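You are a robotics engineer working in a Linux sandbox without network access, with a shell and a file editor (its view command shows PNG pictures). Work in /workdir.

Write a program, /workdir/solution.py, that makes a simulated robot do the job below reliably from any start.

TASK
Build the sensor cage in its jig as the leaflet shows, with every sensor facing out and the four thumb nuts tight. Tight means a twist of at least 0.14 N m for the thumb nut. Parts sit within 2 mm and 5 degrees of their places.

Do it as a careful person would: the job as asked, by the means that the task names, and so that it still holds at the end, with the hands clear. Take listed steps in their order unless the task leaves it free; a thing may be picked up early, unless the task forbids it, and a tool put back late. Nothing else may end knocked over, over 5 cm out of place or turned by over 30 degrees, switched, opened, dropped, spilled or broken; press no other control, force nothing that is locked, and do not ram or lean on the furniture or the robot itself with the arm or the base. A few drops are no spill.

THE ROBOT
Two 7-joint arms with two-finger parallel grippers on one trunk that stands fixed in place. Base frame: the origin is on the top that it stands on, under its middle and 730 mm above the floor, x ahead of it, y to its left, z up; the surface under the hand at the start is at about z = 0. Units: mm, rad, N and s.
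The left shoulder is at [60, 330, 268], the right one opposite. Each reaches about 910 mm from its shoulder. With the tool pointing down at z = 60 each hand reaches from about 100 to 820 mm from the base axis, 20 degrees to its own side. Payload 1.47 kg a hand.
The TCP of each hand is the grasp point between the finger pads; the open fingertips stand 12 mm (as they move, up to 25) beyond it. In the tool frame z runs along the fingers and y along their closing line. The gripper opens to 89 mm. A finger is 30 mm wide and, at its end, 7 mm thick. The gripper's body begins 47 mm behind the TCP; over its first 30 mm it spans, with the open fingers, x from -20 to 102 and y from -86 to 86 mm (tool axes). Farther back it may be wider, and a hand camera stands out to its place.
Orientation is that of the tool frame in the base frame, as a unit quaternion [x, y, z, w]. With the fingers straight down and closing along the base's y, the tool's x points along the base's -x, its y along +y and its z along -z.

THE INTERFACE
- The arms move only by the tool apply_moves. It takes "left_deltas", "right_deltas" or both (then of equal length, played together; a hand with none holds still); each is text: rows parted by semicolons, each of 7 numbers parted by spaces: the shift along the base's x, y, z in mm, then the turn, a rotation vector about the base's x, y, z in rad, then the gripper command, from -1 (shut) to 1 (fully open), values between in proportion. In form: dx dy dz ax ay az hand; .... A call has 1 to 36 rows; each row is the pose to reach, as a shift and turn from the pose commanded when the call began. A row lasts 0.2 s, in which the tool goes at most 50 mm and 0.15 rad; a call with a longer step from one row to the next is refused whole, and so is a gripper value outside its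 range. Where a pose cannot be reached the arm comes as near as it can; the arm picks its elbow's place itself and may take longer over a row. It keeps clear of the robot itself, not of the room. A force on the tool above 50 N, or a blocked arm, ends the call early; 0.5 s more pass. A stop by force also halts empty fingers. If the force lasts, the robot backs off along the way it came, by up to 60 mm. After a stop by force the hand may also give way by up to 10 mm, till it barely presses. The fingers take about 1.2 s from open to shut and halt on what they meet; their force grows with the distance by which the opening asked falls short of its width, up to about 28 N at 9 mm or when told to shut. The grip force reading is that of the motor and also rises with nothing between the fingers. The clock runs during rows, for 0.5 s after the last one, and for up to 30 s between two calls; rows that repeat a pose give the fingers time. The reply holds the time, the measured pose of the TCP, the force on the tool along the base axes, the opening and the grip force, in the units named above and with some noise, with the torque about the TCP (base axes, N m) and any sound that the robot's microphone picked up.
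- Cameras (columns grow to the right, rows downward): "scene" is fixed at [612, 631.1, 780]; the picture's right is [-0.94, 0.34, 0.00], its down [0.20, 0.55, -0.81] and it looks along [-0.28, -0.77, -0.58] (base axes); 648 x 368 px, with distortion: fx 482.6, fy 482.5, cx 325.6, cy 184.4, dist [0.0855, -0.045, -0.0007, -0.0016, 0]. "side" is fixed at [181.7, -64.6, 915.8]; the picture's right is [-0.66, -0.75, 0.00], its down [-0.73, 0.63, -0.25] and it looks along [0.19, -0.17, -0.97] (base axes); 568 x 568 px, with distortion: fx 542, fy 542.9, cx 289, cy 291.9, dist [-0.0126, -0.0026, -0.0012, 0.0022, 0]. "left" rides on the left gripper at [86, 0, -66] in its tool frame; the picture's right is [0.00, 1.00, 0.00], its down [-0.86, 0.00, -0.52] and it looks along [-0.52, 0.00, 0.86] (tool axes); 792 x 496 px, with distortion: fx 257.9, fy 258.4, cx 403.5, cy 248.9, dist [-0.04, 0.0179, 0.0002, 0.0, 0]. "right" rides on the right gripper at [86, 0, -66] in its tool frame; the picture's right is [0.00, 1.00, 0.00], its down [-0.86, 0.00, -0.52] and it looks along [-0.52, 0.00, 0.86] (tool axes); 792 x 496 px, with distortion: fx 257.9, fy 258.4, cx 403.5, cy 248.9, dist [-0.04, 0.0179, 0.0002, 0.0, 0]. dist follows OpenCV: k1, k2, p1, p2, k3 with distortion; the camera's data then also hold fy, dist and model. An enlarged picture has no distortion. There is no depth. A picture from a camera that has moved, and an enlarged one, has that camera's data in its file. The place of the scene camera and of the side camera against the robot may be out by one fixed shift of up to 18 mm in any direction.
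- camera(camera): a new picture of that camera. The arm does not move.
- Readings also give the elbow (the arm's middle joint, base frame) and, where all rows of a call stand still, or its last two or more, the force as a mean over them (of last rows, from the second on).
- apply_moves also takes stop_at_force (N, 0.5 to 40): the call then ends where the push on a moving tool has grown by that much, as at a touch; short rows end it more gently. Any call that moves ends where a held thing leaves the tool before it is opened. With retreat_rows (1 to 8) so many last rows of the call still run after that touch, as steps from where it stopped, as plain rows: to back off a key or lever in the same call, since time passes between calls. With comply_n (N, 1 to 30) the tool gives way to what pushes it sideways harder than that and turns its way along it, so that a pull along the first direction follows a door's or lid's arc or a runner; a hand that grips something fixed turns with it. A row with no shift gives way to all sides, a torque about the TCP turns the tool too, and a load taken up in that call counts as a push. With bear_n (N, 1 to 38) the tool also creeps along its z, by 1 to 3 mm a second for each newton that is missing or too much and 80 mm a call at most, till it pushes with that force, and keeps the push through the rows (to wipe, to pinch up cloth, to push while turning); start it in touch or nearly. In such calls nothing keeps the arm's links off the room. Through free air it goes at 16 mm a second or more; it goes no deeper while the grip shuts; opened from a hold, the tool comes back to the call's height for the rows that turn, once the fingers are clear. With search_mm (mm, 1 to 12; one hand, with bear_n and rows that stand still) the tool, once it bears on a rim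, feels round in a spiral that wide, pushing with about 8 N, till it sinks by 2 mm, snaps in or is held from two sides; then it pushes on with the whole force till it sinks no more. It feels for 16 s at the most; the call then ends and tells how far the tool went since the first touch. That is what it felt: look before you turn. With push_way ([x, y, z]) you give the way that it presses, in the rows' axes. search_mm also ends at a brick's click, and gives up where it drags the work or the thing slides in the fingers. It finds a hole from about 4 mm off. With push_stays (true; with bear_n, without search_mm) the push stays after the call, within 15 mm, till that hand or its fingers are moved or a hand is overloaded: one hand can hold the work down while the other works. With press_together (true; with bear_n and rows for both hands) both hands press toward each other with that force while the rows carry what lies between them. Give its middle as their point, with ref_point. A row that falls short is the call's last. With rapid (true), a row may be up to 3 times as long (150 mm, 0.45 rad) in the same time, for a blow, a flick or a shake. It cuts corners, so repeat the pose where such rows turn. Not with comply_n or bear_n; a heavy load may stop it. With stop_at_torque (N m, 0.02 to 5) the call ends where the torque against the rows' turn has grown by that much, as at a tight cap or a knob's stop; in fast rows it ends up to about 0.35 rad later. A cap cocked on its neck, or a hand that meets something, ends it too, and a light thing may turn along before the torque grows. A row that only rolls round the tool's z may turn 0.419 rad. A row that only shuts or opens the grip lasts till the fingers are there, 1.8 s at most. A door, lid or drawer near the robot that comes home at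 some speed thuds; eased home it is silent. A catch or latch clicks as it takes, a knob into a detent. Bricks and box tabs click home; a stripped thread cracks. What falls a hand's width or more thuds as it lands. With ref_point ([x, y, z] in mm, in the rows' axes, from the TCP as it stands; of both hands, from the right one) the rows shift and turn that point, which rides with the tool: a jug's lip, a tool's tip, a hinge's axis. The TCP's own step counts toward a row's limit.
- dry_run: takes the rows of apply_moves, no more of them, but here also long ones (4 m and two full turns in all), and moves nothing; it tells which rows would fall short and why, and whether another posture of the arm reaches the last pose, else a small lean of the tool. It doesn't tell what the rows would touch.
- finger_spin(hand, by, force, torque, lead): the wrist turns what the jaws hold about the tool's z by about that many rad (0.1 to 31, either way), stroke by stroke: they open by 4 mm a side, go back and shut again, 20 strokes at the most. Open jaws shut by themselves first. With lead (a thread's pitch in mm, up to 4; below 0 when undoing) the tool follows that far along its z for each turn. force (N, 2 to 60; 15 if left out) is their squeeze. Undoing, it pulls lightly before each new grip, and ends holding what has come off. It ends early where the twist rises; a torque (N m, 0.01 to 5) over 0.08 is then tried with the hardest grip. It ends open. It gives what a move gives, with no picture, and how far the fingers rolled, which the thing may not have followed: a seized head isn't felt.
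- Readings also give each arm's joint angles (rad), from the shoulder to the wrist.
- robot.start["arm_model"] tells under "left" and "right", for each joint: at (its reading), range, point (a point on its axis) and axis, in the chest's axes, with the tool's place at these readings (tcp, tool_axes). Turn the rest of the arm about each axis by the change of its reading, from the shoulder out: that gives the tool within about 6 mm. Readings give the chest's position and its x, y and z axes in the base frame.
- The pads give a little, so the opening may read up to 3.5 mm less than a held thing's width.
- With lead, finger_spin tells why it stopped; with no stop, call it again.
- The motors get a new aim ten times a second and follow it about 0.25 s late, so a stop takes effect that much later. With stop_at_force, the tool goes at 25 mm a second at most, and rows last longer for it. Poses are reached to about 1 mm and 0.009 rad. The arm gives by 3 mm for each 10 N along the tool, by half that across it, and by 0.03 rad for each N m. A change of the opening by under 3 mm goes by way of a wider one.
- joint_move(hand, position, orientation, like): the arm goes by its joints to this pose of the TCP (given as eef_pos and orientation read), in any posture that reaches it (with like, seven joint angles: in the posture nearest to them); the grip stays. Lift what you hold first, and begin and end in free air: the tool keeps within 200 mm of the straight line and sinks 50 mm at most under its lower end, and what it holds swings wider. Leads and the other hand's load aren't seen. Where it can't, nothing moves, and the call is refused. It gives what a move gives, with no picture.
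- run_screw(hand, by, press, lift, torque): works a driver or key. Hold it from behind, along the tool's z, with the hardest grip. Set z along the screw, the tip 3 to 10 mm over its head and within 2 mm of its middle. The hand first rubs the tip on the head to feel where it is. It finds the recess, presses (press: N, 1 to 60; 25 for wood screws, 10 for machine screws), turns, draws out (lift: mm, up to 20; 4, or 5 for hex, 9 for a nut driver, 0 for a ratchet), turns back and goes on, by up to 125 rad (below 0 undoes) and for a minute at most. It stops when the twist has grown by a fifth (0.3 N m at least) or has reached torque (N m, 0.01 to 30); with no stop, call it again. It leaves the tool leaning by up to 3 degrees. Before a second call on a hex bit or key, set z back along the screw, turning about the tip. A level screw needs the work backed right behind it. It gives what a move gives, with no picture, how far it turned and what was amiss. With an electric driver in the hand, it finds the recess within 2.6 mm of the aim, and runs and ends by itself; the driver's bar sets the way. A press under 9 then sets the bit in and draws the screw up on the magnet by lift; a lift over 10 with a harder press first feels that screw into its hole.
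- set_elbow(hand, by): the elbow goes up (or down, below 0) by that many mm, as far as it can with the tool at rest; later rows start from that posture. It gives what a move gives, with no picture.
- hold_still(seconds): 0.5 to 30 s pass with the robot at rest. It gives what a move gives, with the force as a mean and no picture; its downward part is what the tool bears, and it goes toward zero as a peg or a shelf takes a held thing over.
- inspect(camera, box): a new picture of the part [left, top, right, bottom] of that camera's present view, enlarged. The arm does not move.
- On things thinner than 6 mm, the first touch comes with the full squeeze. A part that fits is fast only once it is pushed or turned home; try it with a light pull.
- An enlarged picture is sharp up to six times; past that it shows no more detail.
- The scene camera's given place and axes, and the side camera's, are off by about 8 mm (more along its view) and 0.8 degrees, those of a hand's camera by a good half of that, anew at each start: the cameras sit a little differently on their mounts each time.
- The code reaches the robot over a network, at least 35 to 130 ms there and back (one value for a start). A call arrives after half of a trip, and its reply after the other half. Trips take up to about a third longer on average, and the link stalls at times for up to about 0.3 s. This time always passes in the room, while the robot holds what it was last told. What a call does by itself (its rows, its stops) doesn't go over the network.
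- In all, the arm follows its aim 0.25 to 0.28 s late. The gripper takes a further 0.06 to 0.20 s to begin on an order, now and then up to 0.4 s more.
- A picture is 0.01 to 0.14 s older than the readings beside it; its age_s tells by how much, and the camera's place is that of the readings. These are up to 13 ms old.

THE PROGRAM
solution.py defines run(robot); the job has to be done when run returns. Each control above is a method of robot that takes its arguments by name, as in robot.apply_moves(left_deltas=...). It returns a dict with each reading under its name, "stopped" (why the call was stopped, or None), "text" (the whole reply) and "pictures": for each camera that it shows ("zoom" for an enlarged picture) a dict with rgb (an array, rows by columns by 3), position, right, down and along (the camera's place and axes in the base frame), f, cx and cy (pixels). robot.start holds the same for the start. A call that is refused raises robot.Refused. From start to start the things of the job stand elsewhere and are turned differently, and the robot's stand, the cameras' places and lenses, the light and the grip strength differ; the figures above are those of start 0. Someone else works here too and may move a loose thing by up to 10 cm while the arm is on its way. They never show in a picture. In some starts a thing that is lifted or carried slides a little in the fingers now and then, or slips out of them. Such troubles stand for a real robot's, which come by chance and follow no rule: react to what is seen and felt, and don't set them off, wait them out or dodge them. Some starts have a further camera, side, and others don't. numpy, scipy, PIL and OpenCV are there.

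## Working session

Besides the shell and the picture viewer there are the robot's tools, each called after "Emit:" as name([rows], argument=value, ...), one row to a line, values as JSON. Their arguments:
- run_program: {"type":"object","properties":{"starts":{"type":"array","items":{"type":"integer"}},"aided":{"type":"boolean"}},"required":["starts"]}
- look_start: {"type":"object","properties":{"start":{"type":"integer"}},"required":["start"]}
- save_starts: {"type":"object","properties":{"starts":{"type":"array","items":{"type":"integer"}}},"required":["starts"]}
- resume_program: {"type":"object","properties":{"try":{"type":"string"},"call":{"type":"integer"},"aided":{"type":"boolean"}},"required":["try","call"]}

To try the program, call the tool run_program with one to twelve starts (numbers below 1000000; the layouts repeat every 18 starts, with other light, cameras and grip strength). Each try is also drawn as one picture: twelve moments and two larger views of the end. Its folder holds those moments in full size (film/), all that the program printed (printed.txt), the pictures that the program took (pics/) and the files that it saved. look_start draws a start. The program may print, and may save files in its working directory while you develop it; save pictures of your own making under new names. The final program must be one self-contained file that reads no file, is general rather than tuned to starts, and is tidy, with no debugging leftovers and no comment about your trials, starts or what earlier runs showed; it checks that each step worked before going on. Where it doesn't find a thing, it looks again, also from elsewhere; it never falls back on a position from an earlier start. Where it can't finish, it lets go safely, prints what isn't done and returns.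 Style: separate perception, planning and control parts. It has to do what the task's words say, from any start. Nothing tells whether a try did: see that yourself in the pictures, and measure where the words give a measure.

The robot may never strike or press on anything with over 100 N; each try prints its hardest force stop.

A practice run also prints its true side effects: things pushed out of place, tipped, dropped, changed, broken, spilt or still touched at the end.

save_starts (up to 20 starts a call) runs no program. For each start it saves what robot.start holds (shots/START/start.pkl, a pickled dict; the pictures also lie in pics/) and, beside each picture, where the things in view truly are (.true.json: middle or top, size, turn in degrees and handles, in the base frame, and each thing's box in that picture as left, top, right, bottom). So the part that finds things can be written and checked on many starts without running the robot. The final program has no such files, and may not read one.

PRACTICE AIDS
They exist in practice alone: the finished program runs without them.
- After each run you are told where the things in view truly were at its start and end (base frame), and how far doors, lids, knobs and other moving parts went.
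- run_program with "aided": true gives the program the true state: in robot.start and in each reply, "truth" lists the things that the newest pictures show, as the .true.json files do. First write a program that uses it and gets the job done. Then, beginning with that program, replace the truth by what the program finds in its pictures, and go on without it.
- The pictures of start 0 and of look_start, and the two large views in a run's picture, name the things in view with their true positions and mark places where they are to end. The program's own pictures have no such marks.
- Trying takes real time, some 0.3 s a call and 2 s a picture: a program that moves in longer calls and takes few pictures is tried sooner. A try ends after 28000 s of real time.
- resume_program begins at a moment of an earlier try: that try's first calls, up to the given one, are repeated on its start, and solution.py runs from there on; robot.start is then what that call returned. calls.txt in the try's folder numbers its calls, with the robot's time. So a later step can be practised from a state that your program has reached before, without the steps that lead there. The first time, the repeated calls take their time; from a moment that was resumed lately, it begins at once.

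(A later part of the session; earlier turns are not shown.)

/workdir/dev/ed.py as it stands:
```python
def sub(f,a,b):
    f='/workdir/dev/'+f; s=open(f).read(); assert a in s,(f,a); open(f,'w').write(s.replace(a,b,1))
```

```bash
cd /workdir/dev; ls; cat /tmp/e3.py; wc -l src/*.py; pgrep -af python | head
```

```text
base.py
base2.py
build.sh
cal008.pkl
data.py
dbg.py
drops.py
ed.py
fake.py
fake13.py
fitjig.py
hunt.py
jm.py
jm2.py
lg
lib.py
m.py
m_left.png
m_right.png
m_scene.png
m_side.png
mont.py
nospin.py
src
src_v1
src_v2
src_v3
src_v4
t.py
t1.py
t10.py
t11.py
t12.py
t13.py
t14.py
t15.py
t16.py
t17.py
t18.py
t19.py
t2.py
t20.py
t21.py
t22.py
t3.py
t4.py
t5.py
t6.py
t7.py
t8.py
t9.py
tr
truth.py
v.png
v1.png
vis.py
x1.py
x2.py
x3.py
x4.py
x5.py
x6.py
x7.py
x_jig.npy
from ed import sub
# --- in-hand check
sub('src/e_kinds.py', '''        """(support, pose in the tool's frame) of a held part, which may have slid and turned between the pads."""
        def settle(start, reaches):
            return fit([view], self.shape, start, (2, 0.5, 3, 0.01, 0.05, 0.01), reaches, frame=frame)

        part, frame = view.tool @ hold, view.tool @ pose(18 * Z)
        fits = [settle(part, reaches) for reaches in ((1, 0.6), (4, 2, 1, 0.6))]
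        for fall in np.arange(0, self.slide, 8) if max(fits, key=first)[0] < 0.85 else ():
            slid = scan([view], self.shape, raised(part, -fall), (8, 0, 5, 0, 0.25, 0), frame=frame)[1]
            support, slid = settle(slid, (2, 1, 0.6))
            fits.append((support - 0.08, slid))
''', '''        """(support, pose in the tool's frame) of a held part, which may have slid down or turned between the pads."""
        def settle(start, spread):
            return fit([view], self.shape, start, spread, (2, 1, 0.6), frame=frame)

        part, frame = view.tool @ hold, view.tool @ pose(18 * Z)
        fits = [settle(raised(part, -fall), (0.5, 0.5, 2, 0.005, 0.01, 0.005)) for fall in range(0, self.slide + 1, 3)]
        for fall in range(0, self.slide, 8) if max(fits, key=first)[0] < 0.8 else ():
            turned = scan([view], self.shape, raised(part, -fall), (8, 0, 5, 0, 0.25, 0), frame=frame)[1]
            support, turned = settle(turned, (2, 0.5, 3, 0.01, 0.05, 0.01))
            fits.append((support - 0.08, turned))
''')
sub('src/e_kinds.py', '''    slide = 30                                  # how far it can be seen to have slid in the fingers
    leeway = 3                                  # how far it can have slid unseen
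''', '''    slide = 24                                  # how far it can be seen to have slid in the fingers
''')
sub('src/e_kinds.py', '''    slide, leeway = 0, 15                       # the hand camera''', '''    slide = 0                                   # the hand camera''')
sub('src/e_kinds.py', '''def straightened(part, point):
    """A part that all but stands upright, turned about a point of its own till it does."""
    if part[2, 2] < math.cos(0.06):
        return part
    return turn_about(apply(part, point), aligning(part[:3, 2], Z)) @ part


''', '')
sub('src/e_kinds.py', '''    def stance(self, up, middle, yaw):''', '''    def straightened(self, part):
        """A part that all but stands upright, turned about its middle till it does."""
        return turn_about(self.middle(part), aligning(part[:3, 2], Z)) @ part if is_upright(part) else part

    def stance(self, up, middle, yaw):''')
sub('src/i_task.py', '''straightened(kind.refine([*views, view], part, (2, 1, 0.6), scenery)[1], pinch.point)''', '''kind.straightened(kind.refine([*views, view], part, (2, 1, 0.6), scenery)[1])''')
sub('src/i_task.py', '''straightened(part, kind.shape.middle)''', '''kind.straightened(part)''')
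sub('src/i_task.py', '''axis=1).max() > 1.5:''', '''axis=1).max() > 2.5:''')
sub('dbg.py', 'far > 1.5', 'far > 2.5')
# --- approach and lift
sub('src/i_task.py', '''        if np.linalg.norm(hand.pose[:3, 3] - grasp[:3, 3]) > 4:
            hand.move(drawn_back(grasp, BACK_OFF))
            raise Trouble('the fingers met something')
''', '''        if np.linalg.norm(hand.pose[:3, 3] - grasp[:3, 3]) > 4:
            if hand.fell_short:
                self.doubt = None
            hand.move(drawn_back(grasp, BACK_OFF))
            raise Trouble('the fingers did not get there')
''')
sub('src/i_task.py', '''        part = self.approach(kind, views, pickup)
        try:
            hand.grip(pinch.width)
            hold = squeezed(inverse(hand.pose) @ part, pinch)
            self.load = kind.bounds(hold)
            if not hand.move(raised(hand.aim, 20), 4, stop_at_force=15):
                raise Trouble('it is stuck')
        except Trouble:
''', '''        part = self.approach(kind, views, pickup)
        try:
            hand.grip(pinch.width)
            hold = squeezed(inverse(hand.pose) @ part, pinch)
            self.load = kind.bounds(hold)
            hand.lift()
        except Trouble:
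''')
sub('src/h_control.py', '''            raise Trouble('the fingers did not shut on it')
        self.held_width = self.opening
''', '''            raise Trouble('the fingers did not shut on it')
        self.held_width = self.opening

    def lift(self):
        """Lifts what it has gripped: straight up, or back the way it came where the arm has no room for that."""
        start = self.aim
        free = self.move(raised(start, 20), 4, stop_at_force=15)
        if self.fell_short:
            free = self.move(drawn_back(self.aim, BACK_OFF), 10, stop_at_force=15)
        self.follow([self.aim] * 4)
        if not free or self.burden > HEAVIEST_PART:
            self.move(start, 4, stop_at_force=8)
            raise Trouble('it does not come away freely')
''')
sub('src/h_control.py', '''NUT_TORQUE = 0.22       # N m, well above the 0.14 asked for
''', '''NUT_TORQUE = 0.22       # N m, well above the 0.14 asked for
HEAVIEST_PART = 1.6     # N; a greater load means that something else hangs on the part
''')
sub('src/h_control.py', '''        self.stopped, self.fell_short =''', '''        self.burden = -reading('mean force' if f'{self.name}_mean force' in reply else 'contact_force')[2]
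        self.stopped, self.fell_short =''')
sub('src/h_control.py', 'by=STROKE, force=15,', 'by=STROKE, force=60,')
# --- placing
sub('src/i_task.py', '''    def set_down(self, kind, hold, part):
        goal = part @ inverse(self.in_hand(kind, hold))
        self.hand.move(raised(goal, 15), 10, stop_at_force=4)
''', '''    def set_down(self, goal):
        self.hand.move(raised(goal, 25), 10, stop_at_force=4)
''')
sub('src/i_task.py', 'self.set_down(kind, hold, delivery.let_go)', 'self.set_down(goal)')
sub('src/i_task.py', 'self.set_down(kind, hold, pickup.part)', 'self.set_down(pickup.tool)')
sub('src/i_task.py', '''        hand.reach(raised(goal, kind.entry + 6))
''', '''        hand.reach(raised(goal, kind.entry + 20))
        if not hand.move(raised(goal, kind.entry + 4), 2, stop_at_force=5):     # it hangs lower than it was seen to
            goal = raised(goal, hand.pose[2, 3] - goal[2, 3] - kind.entry)
''')
sub('src/i_task.py', '''        return hand.pose[2, 3] - goal[2, 3] < kind.leeway
''', '''        return hand.pose[2, 3] - goal[2, 3] < max(3, kind.entry - 25)
''')
sub('src/i_task.py', '''Tells whether it got there."""
        hand, short''', '''Tells whether it can be let go."""
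        hand, short''')
  216 src/a_geometry.py
  111 src/b_parts.py
  242 src/c_perception.py
  233 src/d_search.py
  290 src/e_kinds.py
   73 src/f_kinematics.py
  310 src/g_planner.py
  125 src/h_control.py
  385 src/i_task.py
 1985 total
```

```bash
cd /workdir/dev; PYTHONPATH=. python /tmp/e3.py && cat src/a_geometry.py src/b_parts.py
```

```text
"""Builds the sensor cage in its jig: posts, sensor panels, slip ring panel, thumb nuts.

Lengths are in mm, angles in rad, forces in N; poses are 4 x 4 matrices in the base frame.
"""
import contextlib
import functools
import itertools
import math
from typing import NamedTuple

import cv2
import numpy as np
from scipy import ndimage
from scipy.optimize import least_squares
from scipy.spatial.transform import Rotation

QUARTER = math.pi / 2
X, Y, Z = np.eye(3)


class Trouble(Exception):
    """A step did not work out."""


# ======================================================================================
# Geometry
# ======================================================================================

def pose(position=(0, 0, 0), rotvec=(0, 0, 0)):
    T = np.eye(4)
    T[:3, :3] = cv2.Rodrigues(np.array(rotvec, float))[0]
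    T[:3, 3] = position
    return T


def upright(x, y, z=0.0, yaw=0.0):
    return pose((x, y, z), (0, 0, yaw))


def turn_about(point, rotvec):
    T = pose(rotvec=rotvec)
    T[:3, 3] = point - T[:3, :3] @ point
    return T


def inverse(T):
    Q = np.eye(4)
    Q[:3, :3] = T[:3, :3].T
    Q[:3, 3] = -T[:3, :3].T @ T[:3, 3]
    return Q


def apply(T, points):
    return np.asarray(points, float) @ T[:3, :3].T + T[:3, 3]


def raised(T, height):
    return pose((0, 0, height)) @ T


def rotvec_of(R):
    return Rotation.from_matrix(R[:3, :3]).as_rotvec()


def aligning(a, b):
    """The least turn that takes the direction a to the direction b, as a rotation vector."""
    axis = np.cross(a, b)
    return unit(axis) * math.atan2(np.linalg.norm(axis), np.dot(a, b))


def yaw_of(T):
    return math.atan2(T[1, 0], T[0, 0])


def tilt_of(T):
    return math.acos(min(1.0, abs(T[2, 2])))


def wrap(angle, period=2 * math.pi):
    return (angle + period / 2) % period - period / 2


def unit(v):
    return v / (np.linalg.norm(v, axis=-1, keepdims=True) + 1e-12)


def first(items):
    return items[0]


def gap(A, B):
    """Distance between two poses as seen from above."""
    return float(np.linalg.norm(A[:2, 3] - B[:2, 3]))


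# How a solid looks. OPEN is the background, FACE a flat end that catches the light in its own way,
# HIDES a thing that only covers others.
OPEN, DARK, LIGHT, FACE, HIDES = range(5)


class Solid:
    """A convex body spanned by two rings of corners."""

    def __init__(self, lower, upper, tone=LIGHT):
        lower, upper = np.asarray(lower, float), np.asarray(upper, float)
        self.lower, self.upper, self.tone = lower, upper, tone
        lower_next, upper_next = np.roll(lower, -1, 0), np.roll(upper, -1, 0)
        pairs = ((lower, lower_next), (upper, upper_next), (lower, upper))
        self.edges = np.concatenate([np.stack(pair, 1) for pair in pairs])
        self.centre = (lower.mean(0) + upper.mean(0)) / 2
        self.radius = np.linalg.norm(np.vstack([lower, upper]) - self.centre, axis=1).max()
        normals = unit(np.vstack([np.cross(upper_next - lower, lower_next - upper),
                                  np.cross(lower, lower_next).sum(0),
                                  np.cross(upper, upper_next).sum(0)]))
        on_faces = np.vstack([lower, lower[:1], upper[:1]])
        self.normals = normals * np.sign(((on_faces - self.centre) * normals).sum(1))[:, None]
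        self.offsets = (self.normals * on_faces).sum(1)

    def moved(self, T, tone=None):
        return Solid(apply(T, self.lower), apply(T, self.upper), tone or self.tone)

    def distance(self, points):
        return (points @ self.normals.T - self.offsets).max(-1)

    def hit(self, eye, rays):
        """How far each ray from the eye goes before it meets this body."""
        depth = np.full(len(rays), np.inf)
        towards = self.centre - eye
        near = np.flatnonzero(towards @ towards - (rays @ towards) ** 2 <= self.radius ** 2)
        slope = rays[near] @ self.normals.T
        slope[np.abs(slope) < 1e-9] = 1e-9
        t = (self.offsets - self.normals @ eye) / slope
        enter = np.where(slope < 0, t, -np.inf).max(1)
        leave = np.where(slope > 0, t, np.inf).min(1)
        depth[near] = np.where((enter < leave) & (enter > 0), enter, np.inf)
        return depth


def prism(corners, z0, z1, tone=LIGHT):
    return Solid([(x, y, z0) for x, y in corners], [(x, y, z1) for x, y in corners], tone)


def box(x0, x1, y0, y1, z0, z1, tone=LIGHT):
    return prism([(x0, y0), (x1, y0), (x1, y1), (x0, y1)], z0, z1, tone)


def circle(radius, x=0.0, y=0.0, sides=24):
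    angles = np.arange(sides) * 2 * math.pi / sides
    return np.c_[x + radius * np.cos(angles), y + radius * np.sin(angles)]


def cone(x, y, z0, z1, r0, r1, tone=LIGHT, sides=24):
    return Solid(np.c_[circle(r0, x, y, sides), np.full(sides, z0)],
                 np.c_[circle(r1, x, y, sides), np.full(sides, z1)], tone)


def disc(z, radius, tone):
    return cone(0, 0, z - 0.02, z + 0.02, radius, radius, tone)


def band(inner, outer, z0, z1, tone=LIGHT):
    """The ring between two polygons with equally many corners, in convex pieces."""
    return [prism([inner[k - 1], outer[k - 1], outer[k], inner[k]], z0, z1, tone)
            for k in range(len(inner))]


def placed(solids, T, tone=None):
    return [solid.moved(T, tone) for solid in solids]


def fourfold(solids):
    return [solid for k in range(4) for solid in placed(solids, upright(0, 0, 0, k * QUARTER))]


class Shape:
    """Solids, with points spread along their edges."""

    def __init__(self, solids, spacing):
        self.solids = solids
        edges = np.concatenate([solid.edges for solid in solids if solid.tone != HIDES])
        spans = edges[:, 1] - edges[:, 0]
        counts = np.maximum(1, np.round(np.linalg.norm(spans, axis=1) / spacing)).astype(int)
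        edge = np.repeat(np.arange(len(edges)), counts)
        share = np.concatenate([(np.arange(n) + 0.5) / n for n in counts])
        self.points = edges[edge, 0] + spans[edge] * share[:, None]
        self.tangents = unit(spans[edge])
        self.middle = (self.points.min(0) + self.points.max(0)) / 2

    def outline(self, at, eye, others=()):
        """The edge points where the eye sees the tone change, with the shape at the pose `at`.

        Gives their numbers, the way across each edge in the shape's frame, and the sign with
        which the brightness changes that way (0 where that is not known).
        """
        own_eye = apply(inverse(at), eye)
        tones = np.array([solid.tone for solid in (*self.solids, *others)] + [OPEN])

        def look(points):
            """The tone seen towards each point, and how far behind the point it lies."""
            rays = unit(points - own_eye)
            depths = np.array([solid.hit(own_eye, rays) for solid in self.solids]
                              + [solid.hit(eye, rays @ at[:3, :3].T) for solid in others]
                              + [np.full(len(rays), 1e6)])
            tone, behind = tones[depths.argmin(0)], depths.min(0) - np.linalg.norm(points - own_eye, axis=1)
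            return np.where((tone == HIDES) & (behind > 3), OPEN, tone), behind

        across = unit(np.cross(self.tangents, self.points - own_eye))
        before, behind_before = look(self.points - 0.01 * across)
        after, behind_after = look(self.points + 0.01 * across)
        in_front = np.minimum(behind_before, behind_after) > -0.3
        seen = np.flatnonzero(in_front & (before != after) & (before != HIDES) & (after != HIDES))
        points, step = self.points[seen], 0.5 * across[seen]
        seen = seen[(look(points - step)[0] == before[seen]) & (look(points + step)[0] == after[seen])]
        return seen, across[seen], (before[seen] == DARK) * 1 - (after[seen] == DARK) * 1


# ======================================================================================
# The parts and the hand. A part's origin is in the middle of its underside.
# ======================================================================================

BOLT_AT = 44.0          # from the middle of the jig, along both of its axes
SOCKET_FLOOR = 10.5     # heights above the bench
SOCKET_TOP = 15.5
BOLT_TOP = 95.7
BOARD_TOP = 8.0
RACK_FLOOR = 6.0
RAIL_HEIGHT = 14.0      # above the floor of the rack
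RACK_SLOTS = (-54, -18, 18, 54)     # across the rack, from its middle
POST_WIDTH, POST_HEIGHT = 15.0, 76.0
PANEL_WIDTH, PANEL_HEIGHT, PANEL_THICKNESS = 78.6, 70.0, 2.0
LID_WIDTH, LID_THICKNESS = 106.0, 2.0      # the lid is the slip ring panel
HUB_WIDTH, HUB_TOP, LID_HEIGHT = 22.0, 30.0, 34.5
NUT_WIDTH, NUT_HEIGHT = 19.3, 12.0
THREAD_PITCH = 0.8


def jig_solids():
    z = SOCKET_FLOOR
    section = [(7.9, z), (10.85, z), (10.85, z + 4.15), (9.9, z + 4.9), (7.9, z + 4.0)]
    wall = Solid([(u, -u, h) for u, h in section], [(u, u, h) for u, h in section], DARK)
    bolt = [cone(0, 0, z, BOLT_TOP - 1, 2.45, 2.45, sides=16),
            cone(0, 0, BOLT_TOP - 1, BOLT_TOP, 2.45, 1.45, sides=16)]
    return fourfold(placed(fourfold([wall]) + bolt, upright(BOLT_AT, BOLT_AT)))


def post_solids():
    """Four legs about a core; the slots between them and the bore look darker."""
    def leg(half, z):
        return [(x, y, z) for x, y in ((1.35, 1.35), (half, 1.35), (half, half - 0.4), (half - 0.4, half), (1.35, half))]

    half, top = POST_WIDTH / 2, POST_HEIGHT
    quarter = [Solid(leg(half - 0.4, 0), leg(half, 0.4)), Solid(leg(half, 0.4), leg(half, top - 0.4)),
               Solid(leg(half, top - 0.4), leg(half - 0.4, top)),
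               box(half - 0.2, half + 0.02, -1.35, 1.35, 3, top - 3, DARK)]
    return fourfold(quarter) + [box(-4.05, 4.05, -4.05, 4.05, 0, top), disc(0, 2.75, DARK), disc(top, 2.75, DARK)]


def panel_solids():
    """The plate spans x and z. Room is left for the sensor on either face."""
    w, h, t = PANEL_WIDTH / 2, PANEL_HEIGHT / 2, PANEL_THICKNESS / 2
    flat = []
    for u, v in itertools.product((-1, 1), repeat=2):
        for corners in ([(0, h - 7.5), (w, h - 7.5), (w, h - 2.3), (w - 2.3, h), (0, h)],
                        [(w - 8, 0), (w, 0), (w, h - 7), (w - 8, h - 7)],
                        [(14.7, 8.5), (w - 6, h - 8.6), (w - 9.6, h - 5), (11.5, 12)],
                        [(0, 0), (14.7, 0), (14.7, 8.5), (11.5, 12), (0, 12)]):
            flat.append(prism(np.array(corners) * (u, v), -t, t))
    flat.append(box(-12.6, 12.6, -8.8, 8.8, -t - 5, t + 5, HIDES))
    return placed(flat, pose((0, 0, h), (QUARTER, 0, 0)))


def lid_solids():
    w, t = LID_WIDTH / 2, LID_THICKNESS
    hole = circle(3.1, BOLT_AT, BOLT_AT, 16)
    ways = hole - BOLT_AT
    pad = BOLT_AT + (w - BOLT_AT) * ways / np.abs(ways).max(1, keepdims=True)
    spoke = prism([(11, 13), (13, 11), (36, 34), (34, 36)], 0, t)
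    quarter = [box(41, w, -35.1, 35.1, 0, t), spoke, *band(hole, pad, 0, t)]
    return fourfold(quarter) + [cone(0, 0, t, 4.5, 22, 22, DARK, 36),
                                cone(0, 0, 4.5, HUB_TOP, HUB_WIDTH / 2, HUB_WIDTH / 2, DARK),
                                cone(0, 0, HUB_TOP, LID_HEIGHT, 3.9, 3.9, LIGHT, 16)]


def nut_solids():
    """A knurled head on a collar."""
    head, collar, top = NUT_WIDTH / 2, 5.5, NUT_HEIGHT
    return [cone(0, 0, 0, 3, collar, collar), cone(0, 0, 3, top, head, head),
            disc(0, collar, FACE), disc(3, head, FACE), disc(top, head, FACE),
            disc(-0.05, 2.9, DARK), disc(top + 0.05, 2.9, DARK)]


JIG = Shape(jig_solids(), 2.0)
JIG_STAND_IN = [box(-66, 66, -66, 66, 0, 9), *fourfold([cone(BOLT_AT, BOLT_AT, 9, BOLT_TOP, 2.5, 2.5, sides=6)])]
POST = Shape(post_solids(), 1.2)
PANEL = Shape(panel_solids(), 2.0)
LID = Shape(lid_solids(), 2.5)
NUT = Shape(nut_solids(), 1.2)

FINGER_REACH = 25.0     # from the TCP to the fingertips at narrow openings
PAD_WIDTH = 31.0
CAMERA_ON_TOOL = np.array([[0, -0.8562, -0.5166, 86.3],
                           [1, 0, 0, 0],
                           [0, -0.5166, 0.8562, -66.6],
                           [0, 0, 0, 1]])


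def finger_reach(opening):
    return math.sqrt(55 ** 2 - (opening / 2 - 9) ** 2) - 30


def finger_solids(opening, tone=HIDES):
    """Pads, finger backs and knuckles in the tool frame."""
    half, tip = opening / 2, finger_reach(opening)
    finger = [box(-PAD_WIDTH / 2, PAD_WIDTH / 2, half, half + 7.5, tip - 48, tip, tone),
              box(-9, 9, half, half + 12, tip - 50, tip - 8, tone),
              Solid([(x, y, tip - 40) for x, y in ((-16, half), (16, half), (16, half + 19), (-16, half + 19))],
                    [(x, y, -75) for x, y in ((-16, 0), (16, 0), (16, 66), (-16, 66))], tone)]
    return finger + placed(finger, upright(0, 0, 0, math.pi))


def palm_solids():
    """Gripper body, hand camera and flange in the tool frame."""
    return [box(-22, 22, -52, 52, -80, -47), cone(0, 0, -160, -77, 54, 54, sides=8),
            box(60, 102, -22, 22, -110, -47), box(-64, -30, -25, 25, -126, -86),
            cone(0, 0, -290, -160, 46, 46, sides=8)]
```

```bash
cd /workdir/dev; cat src/c_perception.py src/d_search.py
```

```text
# ======================================================================================
# Perception: pictures, and fitting shapes to the edges in them
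# ======================================================================================

class View:
    """A picture from the hand camera. `mount` corrects the camera pose that came with it."""

    def __init__(self, picture, opening, mount):
        self.rgb = np.ascontiguousarray(picture['rgb'])
        self.size = np.array(self.rgb.shape[1::-1])
        self.focal = np.array([picture['f'], picture.get('fy', picture['f'])])
        self.centre = np.array([picture['cx'], picture['cy']])
        self.distortion = picture.get('dist')
        u, _, vt = np.linalg.svd(np.column_stack([picture[k] for k in ('right', 'down', 'along')]))
        self.given = pose(picture['position'])
        self.given[:3, :3] = u @ vt
        self.tool = self.given @ inverse(CAMERA_ON_TOOL)
        self.fingers = placed(finger_solids(opening), self.tool)
        self.mount = mount
        self.tones = cv2.GaussianBlur(np.sqrt(self.rgb.astype(np.float32) + 8), (0, 0), 0.7)

    @property
    def camera(self):
        return self.given @ self.mount

    def pixels(self, points):
        """Where points given in the camera's frame appear."""
        xy = points[..., :2] / np.maximum(points[..., 2:], 1e-3)
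        if self.distortion is not None:
            k1, k2, p1, p2, k3 = self.distortion
            x, y = xy[..., 0], xy[..., 1]
            r2 = np.minimum(x * x + y * y, 5.0)
            gain = 1 + r2 * (k1 + r2 * (k2 + r2 * k3))
            xy = np.stack([x * gain + 2 * p1 * x * y + p2 * (r2 + 2 * x * x),
                           y * gain + p1 * (r2 + 2 * y * y) + 2 * p2 * x * y], -1)
        return xy * self.focal.astype(xy.dtype) + self.centre.astype(xy.dtype)

    def project(self, points):
        return self.pixels(apply(inverse(self.camera), points))

    def open_to_view(self):
        """Mask of the pixels that the hand itself does not cover."""
        mask = np.ones(self.rgb.shape[:2], np.uint8)
        for solid in self.fingers + placed(palm_solids()[:1], self.tool):
            corners = self.project(solid.edges[:, 0])
            cv2.fillConvexPoly(mask, cv2.convexHull(np.clip(corners, -9e3, 9e3).astype(np.int32)), 0)
        return cv2.erode(mask, np.ones((15, 15), np.uint8))


class Eye:
    """The camera on a hand."""

    def __init__(self, robot, hand):
        self.robot, self.hand, self.mount = robot, hand, np.eye(4)
        self.lens = View(robot.start['pictures'][hand.name], hand.opening, self.mount)

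    def wide(self):
        picture = self.robot.camera(camera=self.hand.name)['pictures'][self.hand.name]
        return View(picture, self.hand.opening, self.mount)

    def close(self, points):
        """An enlarged picture that takes in these points."""
        pixels = self.lens.pixels(apply(inverse(self.hand.pose @ CAMERA_ON_TOOL @ self.mount), points))
        size = self.lens.size
        low, high = np.clip(pixels.min(0), 0, size), np.clip(pixels.max(0), 0, size)
        half = size * np.clip(((high - low) / size).max(), 1 / 5, 1) / 2
        middle = np.clip((low + high) / 2, half, size - half)
        frame = [int(v) for v in (*(middle - half), *(middle + half))]
        picture = self.robot.inspect(camera=self.hand.name, box=frame)['pictures']['zoom']
        return View(picture, self.hand.opening, self.mount)


def sample(image, pixels, border=cv2.BORDER_REPLICATE):
    pixels = pixels.astype(np.float32)
    return cv2.remap(image, pixels[..., 0], pixels[..., 1], cv2.INTER_LINEAR, borderMode=border)


class EdgeMatch:
    """For each outline point of a shape, the best edge in a view within `reach` mm."""

    def __init__(self, view, shape, at, camera, reach, scenery):
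        seen, across, sign = shape.outline(at, camera[:3, 3], [*view.fingers, *scenery])
        in_camera = inverse(camera) @ at
        points = apply(in_camera, shape.points[seen])
        pixels = view.pixels(points)
        inside = (points[:, 2] > 10) & (pixels > 4).all(1) & (pixels < view.size - 5).all(1)
        seen, across, sign, pixels = seen[inside], across[inside], sign[inside], pixels[inside]
        self.view, self.points = view, shape.points[seen]

        def shift(way):
            return (view.pixels(apply(in_camera, self.points + 0.1 * way)) - pixels) * 10

        along = unit(shift(shape.tangents[seen]))
        normals = np.c_[-along[:, 1], along[:, 0]]
        per_mm = (shift(across) * normals).sum(1)
        self.normals, self.per_mm = normals * np.sign(per_mm)[:, None], np.abs(per_mm) + 1e-6
        self.found, self.weights = pixels, np.zeros(len(seen))
        if len(seen):
            self._scan(along, sign, np.maximum(reach * self.per_mm, 2.0)[:, None])

    def _scan(self, along, sign, span):
        count = int(min(span.max(), 90)) + 2
        steps = np.arange(-count, count + 1)
        lines = self.found[:, None] + steps[:, None] * self.normals[:, None]
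        profile = sum(sample(self.view.tones, lines + k * along[:, None]) for k in (-2, 0, 2)) / 3
        slope = (profile[:, 2:] - profile[:, :-2]) / 2
        slope = np.where(sign[:, None] != 0, sign[:, None] * slope.mean(2), np.sqrt((slope ** 2).mean(2)))
        steps, middle = steps[2:-2], slope[:, 1:-1]
        peaks = (middle >= slope[:, :-2]) & (middle > slope[:, 2:]) & (np.abs(steps) <= span)
        merit = np.where(peaks, middle, 0) * np.exp(-0.7 * (steps / span) ** 2)
        row, best = np.arange(len(merit)), merit.argmax(1)
        a, b, c = (slope[row, best + k] for k in range(3))
        offsets = steps[best] + np.clip(0.5 * (a - c) / np.minimum(a - 2 * b + c, -1e-6), -0.5, 0.5)
        self.found = self.found + offsets[:, None] * self.normals
        self.weights = np.where(merit[row, best] > 0, np.clip((b - 0.06) / 0.25, 0, 1), 0)

    def misfit(self, at, camera):
        """Distances in mm between the outline and the edges found."""
        pixels = self.view.pixels(apply(inverse(camera) @ at, self.points))
        return ((pixels - self.found) * self.normals).sum(1) / self.per_mm


def adjust(views, shape, poses, spread, reaches, scenery=()):
    """Finds the values for which the shape lies on its edges.

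    poses(values, view) gives the poses of the shape and of the camera. The values start at
    zero, and `spread` tells how far each is expected to be off. Gives them, and the share
    of the outline that lies on an edge in the end.
    """
    spread = np.asarray(spread, float)
    values, free = np.zeros(len(spread)), np.flatnonzero(spread)
    support = 0.0
    for reach in reaches:
        matches = [EdgeMatch(view, shape, *poses(values, view), reach, scenery) for view in views]

        def misfit(trial):
            return np.concatenate([match.misfit(*poses(trial, match.view)) for match in matches])

        strength = np.concatenate([match.weights for match in matches])
        if len(strength) < 12:
            return values, 0.0
        errors = misfit(values)
        jacobian = np.column_stack([misfit(values + 1e-3 * np.diag(spread)[k]) - errors for k in free]) * 1e3
        scale, step = max(reach / 3, 0.1), np.zeros(len(free))
        for _ in range(8):
            weights = strength / (1 + ((errors + jacobian @ step) / scale) ** 2) ** 2 / (0.3 + 2 * scale) ** 2
            step = -np.linalg.solve(jacobian.T @ (jacobian * weights[:, None]) + np.eye(len(free)),
                                    jacobian.T @ (weights * errors) + values[free] / spread[free])
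        values[free] += step * spread[free]
        tolerance = np.maximum(0.3, 0.8 / np.concatenate([match.per_mm for match in matches]))
        support = float(np.mean((strength > 0.1) & (np.abs(errors + jacobian @ step) < tolerance)))
    return values, support


def fit(views, shape, guess, spread, reaches, scenery=(), frame=None):
    """(support, pose) of a part near `guess`; the support is the share of its outline that bears it out.

    `spread` is for shifts along and turns about the axes of `frame`, or else the part's own.
    """
    frame = guess @ pose(shape.middle) if frame is None else frame

    def moved(values):
        return frame @ pose(values[:3], values[3:]) @ inverse(frame) @ guess

    values, support = adjust(views, shape, lambda values, view: (moved(values), view.camera),
                             spread, reaches, scenery)
    return support, moved(values)


def scan(views, shape, guess, slack, scenery=(), frame=None):
    """(score, pose) of the outline that meets the most contrast, within `slack` of the guess.

    Poses are tried at random, at first all over and then ever closer round the best ones.
    """
    frame = guess @ pose(shape.middle) if frame is None else frame
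    in_frame = inverse(frame) @ guess
    points = apply(in_frame, shape.points)
    lever = np.r_[np.ones(3), np.sqrt((np.cross(np.eye(3)[:, None], points) ** 2).sum(2).mean(1))]
    outlines = []
    for view in views:
        seen, across, sign = shape.outline(guess, view.camera[:3, 3], [*view.fingers, *scenery])
        pixels = view.project(apply(frame, points[seen]))
        inside = np.flatnonzero(((pixels > 0) & (pixels < view.size)).all(1))
        chosen = inside[::len(inside) * len(views) // 300 + 1]
        if len(chosen):
            ways = np.stack([across[chosen], shape.tangents[seen[chosen]]]) @ in_frame[:3, :3].T
            outlines.append((view, inverse(view.camera) @ frame, points[seen[chosen]], ways, sign[chosen]))

    def evidence(trials, step):
        total, count = np.zeros(len(trials)), 20
        turned = Rotation.from_rotvec(trials[:, 3:]).as_matrix()
        for view, in_camera, outline, ways, sign in outlines:
            probes = (outline + np.multiply.outer((-step, step), ways)).reshape(-1, 3).astype(np.float32)
            local = probes @ (in_camera[:3, :3] @ turned).astype(np.float32).transpose(0, 2, 1)
            local += apply(in_camera, trials[:, None, :3])
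            before, after = np.split(sample(view.tones, view.pixels(local)), 2, axis=1)
            over, along = np.split(after - before, 2, axis=1)
            third = np.full(3, 1 / 3, np.float32)
            over = np.where(sign != 0, sign * (over @ third), np.abs(over) @ third)
            total += (np.clip(over, -1, 1) - np.clip(np.abs(along) @ third, 0, 1)).sum(1)
            count += len(outline)
        return total / count

    random, slack = np.random.default_rng(0), np.asarray(slack, float)
    trials = random.uniform(-1, 1, (int(min(3000, 60 + 2 * np.prod(1 + slack * lever / 1.6))), 6)) * slack
    for step, keep in ((1.6, 40), (1.4, 30), (1.2, 20), (1.0, 12), (0.8, 8), (0.7, 6)):
        best = trials[np.argsort(-evidence(trials, step))[:keep]]
        near = np.repeat(best, 8, 0) + random.normal(size=(8 * len(best), 6)) * np.minimum(slack / 2, (step - 0.4) / lever)
        trials = np.vstack([best, near])
    scores = evidence(trials, step)
    values = trials[scores.argmax()]
    return float(scores.max()), frame @ pose(values[:3], values[3:]) @ in_frame


def calibrate(views, jig, mount, reaches, sightings=()):
    """Refines the pose of the jig and the camera's mount together.

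    Sightings, the jig as each view alone shows it, first bring both roughly into line.
    """
    spread = np.array([6, 6, 0.03] + [5] * 3 + [0.01] * 3)

    def split(values):
        return jig @ upright(values[0], values[1], 0, values[2]), mount @ pose(values[3:6], values[6:])

    def poses(values, view):
        new_jig, new_mount = split(values)
        return new_jig, view.given @ new_mount

    def disagreement(values):
        sockets = np.c_[rectangle(BOLT_AT, BOLT_AT), np.full(4, SOCKET_FLOOR + 2.5)]
        errors = [values / spread]
        for view, sighting in zip(views, sightings):
            at, camera = poses(values, view)
            errors += list(view.pixels(apply(inverse(camera) @ at, sockets)) - view.project(apply(sighting, sockets)))
        return np.concatenate(errors)

    if sightings:
        jig, mount = split(least_squares(disagreement, np.zeros(9), x_scale=spread, loss='soft_l1').x)
    values, support = adjust(views, JIG, poses, spread, reaches)
    return *split(values), support


# ======================================================================================
# Perception: searching the bench
# ======================================================================================

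class TopView:
    """Views redrawn on level planes over a piece of the bench; rows run along y."""

    def __init__(self, views, low, high, cell):
        self.views, self.low, self.cell = views, np.array(low, float), cell
        self.x, self.y = np.meshgrid(np.arange(low[0], high[0], cell), np.arange(low[1], high[1], cell))
        self.masks = [view.open_to_view().astype(np.float32) for view in views]

    def layers(self, height, feature):
        """Per view: feature(picture redrawn at that height), and how much it counts there."""
        points = np.dstack([self.x, self.y, np.full(self.x.shape, height)])
        for view, mask in zip(self.views, self.masks):
            local = apply(inverse(view.camera), points)
            pixels = view.pixels(local)
            steepness = (view.camera[2, 3] - height) / np.linalg.norm(local, axis=2)
            weight = sample(mask, pixels, cv2.BORDER_CONSTANT) * (local[..., 2] > 20) * steepness ** 2
            weight = cv2.erode(weight.astype(np.float32), np.ones((5, 5), np.uint8))
            yield feature(sample(view.rgb, pixels).astype(np.float32)), weight

    def mean(self, height, feature):
        total, count = 0.0, 0.05
        for values, weight in self.layers(height, feature):
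            total, count = total + values * weight, count + weight
        return total / count

    def stencil(self, polygons, yaw, radius):
        """A kernel that averages over polygons (even-odd rule) turned by yaw."""
        half, fine = math.ceil(radius / self.cell), 4
        image = np.zeros(((2 * half + 1) * fine,) * 2, np.uint8)
        turn = upright(0, 0, 0, yaw)[:2, :2]
        cv2.fillPoly(image, [np.round(((np.asarray(p) @ turn.T / self.cell + half + 0.5) * fine - 0.5) * 16)
                             .astype(np.int32) for p in polygons], 1, shift=4)
        kernel = cv2.resize(image.astype(np.float32), (2 * half + 1,) * 2, interpolation=cv2.INTER_AREA)
        return kernel / kernel.sum()

    def average(self, image, polygons, yaw=0.0):
        radius = max(np.linalg.norm(polygon, axis=1).max() for polygon in polygons)
        return cv2.filter2D(image, -1, self.stencil(polygons, yaw, radius))

    def value_at(self, image, point):
        return sample(image, (point[None, None, :2] - self.low) / self.cell, cv2.BORDER_CONSTANT).item()

    def shifted(self, image, offset):
        """The image as found `offset` mm away from each cell."""
        move = np.c_[np.eye(2), -np.asarray(offset[:2]) / self.cell]
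        return cv2.warpAffine(image, move, image.shape[::-1])

    def along_edges(self, field, segments, yaw):
        """How well a field of edge directions follows line segments turned by yaw, -1 to 1."""
        segments = np.asarray(segments, float) @ upright(0, 0, 0, yaw)[:2, :2].T / self.cell
        half = math.ceil(np.abs(segments).max()) + 3
        kernel, total = np.zeros((2 * half + 1,) * 2, np.complex64), 0
        for start, end in segments:
            way = complex(*(end - start))
            count = math.ceil(abs(way) * 3)
            cells = np.round(np.linspace(start, end, count) + half).astype(int)
            np.add.at(kernel, (cells[:, 1], cells[:, 0]), -(way / abs(way)) ** 2)
            total += count
        parts = [cv2.filter2D(np.ascontiguousarray(part(field)), -1, np.ascontiguousarray(part(kernel)))
                 for part in (np.real, np.imag)]
        return sum(parts) / total

    def peaks(self, score_at, yaws, count, apart):
        """The best (score, x, y, yaw) of score_at(yaw), at least `apart` mm from each other."""
        best, best_yaw = np.full(self.x.shape, -np.inf), np.zeros(self.x.shape)
        for yaw in yaws:
            score = score_at(yaw)
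            best_yaw[score > best] = yaw
            best = np.maximum(best, score)
        found = []
        for _ in range(count):
            at = np.unravel_index(best.argmax(), best.shape)
            found.append((float(best[at]), self.x[at], self.y[at], best_yaw[at]))
            best[np.hypot(self.x - self.x[at], self.y - self.y[at]) < apart] = -np.inf
        return found


def rectangle(half_x, half_y):
    return np.array([(-half_x, -half_y), (half_x, -half_y), (half_x, half_y), (-half_x, half_y)])


def sides_of(polygon):
    return [(polygon[k - 1], polygon[k]) for k in range(len(polygon))]


def brightness(rgb):
    return np.log(rgb.mean(2) + 10)


def yellowness(rgb):
    r, g, b = rgb.transpose(2, 0, 1)
    return np.clip((np.minimum(r, 1.3 * g) - b - 2 * np.maximum(0, g - r)) / (np.maximum(r, g) + 15), 0, 0.5) * 2


def hue(rgb):
    logs = np.log(cv2.blur(rgb, (3, 3)) + 8)
    return logs - logs.mean(2, keepdims=True)


def edge_field(rgb):
    """Edge directions as complex numbers of doubled angle, their strength levelled off."""
    image = cv2.GaussianBlur(np.log(rgb + 15), (0, 0), 0.6)
    slope = cv2.Sobel(image, -1, 1, 0, scale=1 / 8) + 1j * cv2.Sobel(image, -1, 0, 1, scale=1 / 8)
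    field = (slope ** 2).mean(2)
    return (field / (np.abs(field) + 0.03 ** 2)).astype(np.complex64)


def turns(period, step):
    return np.arange(0, period - 1e-6, math.radians(step))


def free_spots(top, jig, shoulder):
    """(cost, point) of a few places on the bare bench that are roomy and easy to work at."""
    layers = list(top.layers(0, hue))
    round_jig = np.abs(np.hypot(top.x - jig[0, 3], top.y - jig[1, 3]) - 160) < 50
    colour = np.median(np.vstack([hues[round_jig & (weight > 0.2)] for hues, weight in layers]), 0)
    bare = [(np.linalg.norm(hues - colour, axis=2) < 0.45 * np.linalg.norm(colour)) & (weight > 0.05)
            for hues, weight in layers]
    room = ndimage.distance_transform_edt(np.sum(bare, 0) > 1) * top.cell
    reach, out = (np.hypot(top.x - x, top.y - y) for x, y in (shoulder[:2], jig[:2, 3]))
    score = np.minimum(room, 60) - np.clip(250 - reach, 0, None) / 2 - np.abs(out - 150) / 6
    return [((60 - value) / 20, (x, y, 0)) for value, x, y, _ in top.peaks(lambda yaw: score, [0], 3, 60)]


def search_jig(top):
    """Four dark square frames on a light ground."""
    image = top.mean(SOCKET_FLOOR + 2.5, lambda rgb: brightness(rgb) - cv2.blur(brightness(rgb), (31, 31)))

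    def score_at(yaw):
        frame = top.average(image, [rectangle(11, 11), rectangle(7.5, 7.5)], yaw)
        inside = top.average(image, [rectangle(6, 6)], yaw)
        around = top.average(image, [rectangle(17, 17), rectangle(13, 13)], yaw)
        socket = np.minimum(inside + 0.1, around) - frame
        corners = apply(upright(0, 0, 0, yaw), np.c_[rectangle(BOLT_AT, BOLT_AT), np.zeros(4)])
        return np.min([top.shifted(socket, corner) for corner in corners], 0)

    return top.peaks(score_at, turns(QUARTER, 3), 2, 30)


def sight_jig(views, around, radius):
    """(view, pose of the jig) for the views that agree on where it is, the clearest first."""
    found = [(*peak, view) for view in views
             for peak in search_jig(TopView([view], around[:2] - radius, around[:2] + radius, 1.5)) if peak[0] > 0.1]
    groups = [[peak for peak in found if math.hypot(peak[1] - x, peak[2] - y) < 25] for _, x, y, _, _ in found]
    group = max(groups, key=lambda group: sum(peak[0] for peak in group), default=[])
    return [(view, upright(x, y, 0, wrap(yaw, QUARTER))) for _, x, y, yaw, view in sorted(group, key=lambda peak: -peak[0])]


def search_posts(top, count):
    """Slim things that each view shows darker than what lies to both sides, at every height."""
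    cells = np.dstack([top.x - top.low[0], top.y - top.low[1]]) / top.cell
    scores = []
    for height in np.linspace(BOARD_TOP + 8, BOARD_TOP + POST_HEIGHT - 6, 4):
        total, weights = 0.0, 0.05
        for view, (image, weight) in zip(top.views, top.layers(height, lambda rgb: cv2.blur(brightness(rgb), (3, 3)))):
            across = unit(np.dstack([view.camera[1, 3] - top.y, top.x - view.camera[0, 3]])) / top.cell
            a, b, c, d = (sample(image, cells + k * across) for k in (-14, -5, 5, 14))
            ridge = np.clip((np.minimum(a, d) - np.maximum(b, c)) / 0.6, 0, 1)
            dark = np.clip((cv2.blur(image, (41, 41)) - np.maximum(b, c)) / 0.6, 0, 1)
            total, weights = total + weight * (0.7 * ridge + 0.3 * dark), weights + weight
        scores.append(total / weights)
    score = (np.min(scores, 0) + np.mean(scores, 0)) / 2
    return top.peaks(lambda yaw: score, [0], count, 30)


def search_lying_posts(top, height, count):
    """Bars along their x axis that have straight sides and are darker than what lies round them."""
    image, field = top.mean(height, brightness), top.mean(height, edge_field)
    long, wide = POST_HEIGHT / 2, POST_WIDTH / 2

    def score_at(yaw):
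        inside = np.max([top.average(image, [rectangle(long / 2, wide - 2) + (x, 0)], yaw) for x in (-long / 2, long / 2)], 0)
        sides = [top.average(image, [rectangle(long, 2) + (0, y)], yaw) for y in (-wide - 4, wide + 4)]
        ends = [top.average(image, [rectangle(3, wide) + (x, 0)], yaw) for x in (-long - 7, long + 7)]
        contrast = np.clip(np.array([np.min(sides, 0), np.mean(sides, 0), np.mean(ends, 0)]) - inside, -0.3, 0.4).mean(0)
        return np.clip(contrast * 2.5, 0, 1) * top.along_edges(field, sides_of(rectangle(long, wide)), yaw)

    return top.peaks(score_at, turns(math.pi, 5), count, 12)


def search_flat_panels(top, height, count):
    """A frame with a cross in it."""
    field = top.mean(height, edge_field)
    outer, inner = rectangle(PANEL_WIDTH / 2, PANEL_HEIGHT / 2), rectangle(31.3, 27.5)
    sides = sides_of(outer) + sides_of(inner)
    cross = [np.array(side) * mirror for mirror in itertools.product((-1, 1), repeat=2)
             for side in ([(14.7, 8.5), (31.3, 24.6)], [(11.5, 12), (27, 27.5)])]

    def score_at(yaw):
        scores = [top.along_edges(field, lines, yaw) for lines in (sides[::2], sides[1::2], cross)]
        return (np.min(scores, 0) + np.mean(scores, 0)) / 2

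    return top.peaks(score_at, turns(math.pi, 4), count, 15)


def search_lid(top, count):
    """A square frame around a dark disc."""
    field = top.mean(LID_THICKNESS, edge_field)
    image = top.mean(4, lambda rgb: brightness(rgb) - cv2.blur(brightness(rgb), (61, 61)))
    hub = top.average(image, [circle(36), circle(27)]) - top.average(image, [circle(20), circle(8)])
    lines = sides_of(rectangle(LID_WIDTH / 2, LID_WIDTH / 2)) + sides_of(rectangle(41, 41)) + sides_of(circle(22))
    return top.peaks(lambda yaw: top.along_edges(field, lines, yaw) * np.clip(hub * 2, 0, 1),
                     turns(QUARTER, 2), count, 40)


def search_rack(top, count):
    """A plate, and over it the upper edges of panels that run along its x axis."""
    low, high = top.mean(RACK_FLOOR - 2, edge_field), top.mean(RACK_FLOOR + PANEL_HEIGHT, edge_field)
    plate = sides_of(rectangle(52, 70))
    tops = [((-38, y), (38, y)) for y in RACK_SLOTS]
    return top.peaks(lambda yaw: (top.along_edges(low, plate, yaw) + top.along_edges(high, tops, yaw)) / 2,
                     turns(math.pi, 2), count, 40)


def yellow_spots(top, height):
    yellow = top.mean(height, yellowness)
    return np.clip(top.average(yellow, [circle(9), circle(3)]) - top.average(yellow, [circle(20), circle(14)]), 0, 1)


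def search_nuts(top, count):
    """Round yellow things, on the bench or on a board."""
    scores = []
    for foot in (0, BOARD_TOP):
        rim = top.along_edges(top.mean(foot + NUT_HEIGHT, edge_field), sides_of(circle(NUT_WIDTH / 2)), 0)
        scores.append(np.sqrt(yellow_spots(top, foot + NUT_HEIGHT * 0.7)) * rim)
    score = np.max(scores, 0)
    return top.peaks(lambda yaw: score, [0], count, 15)
```

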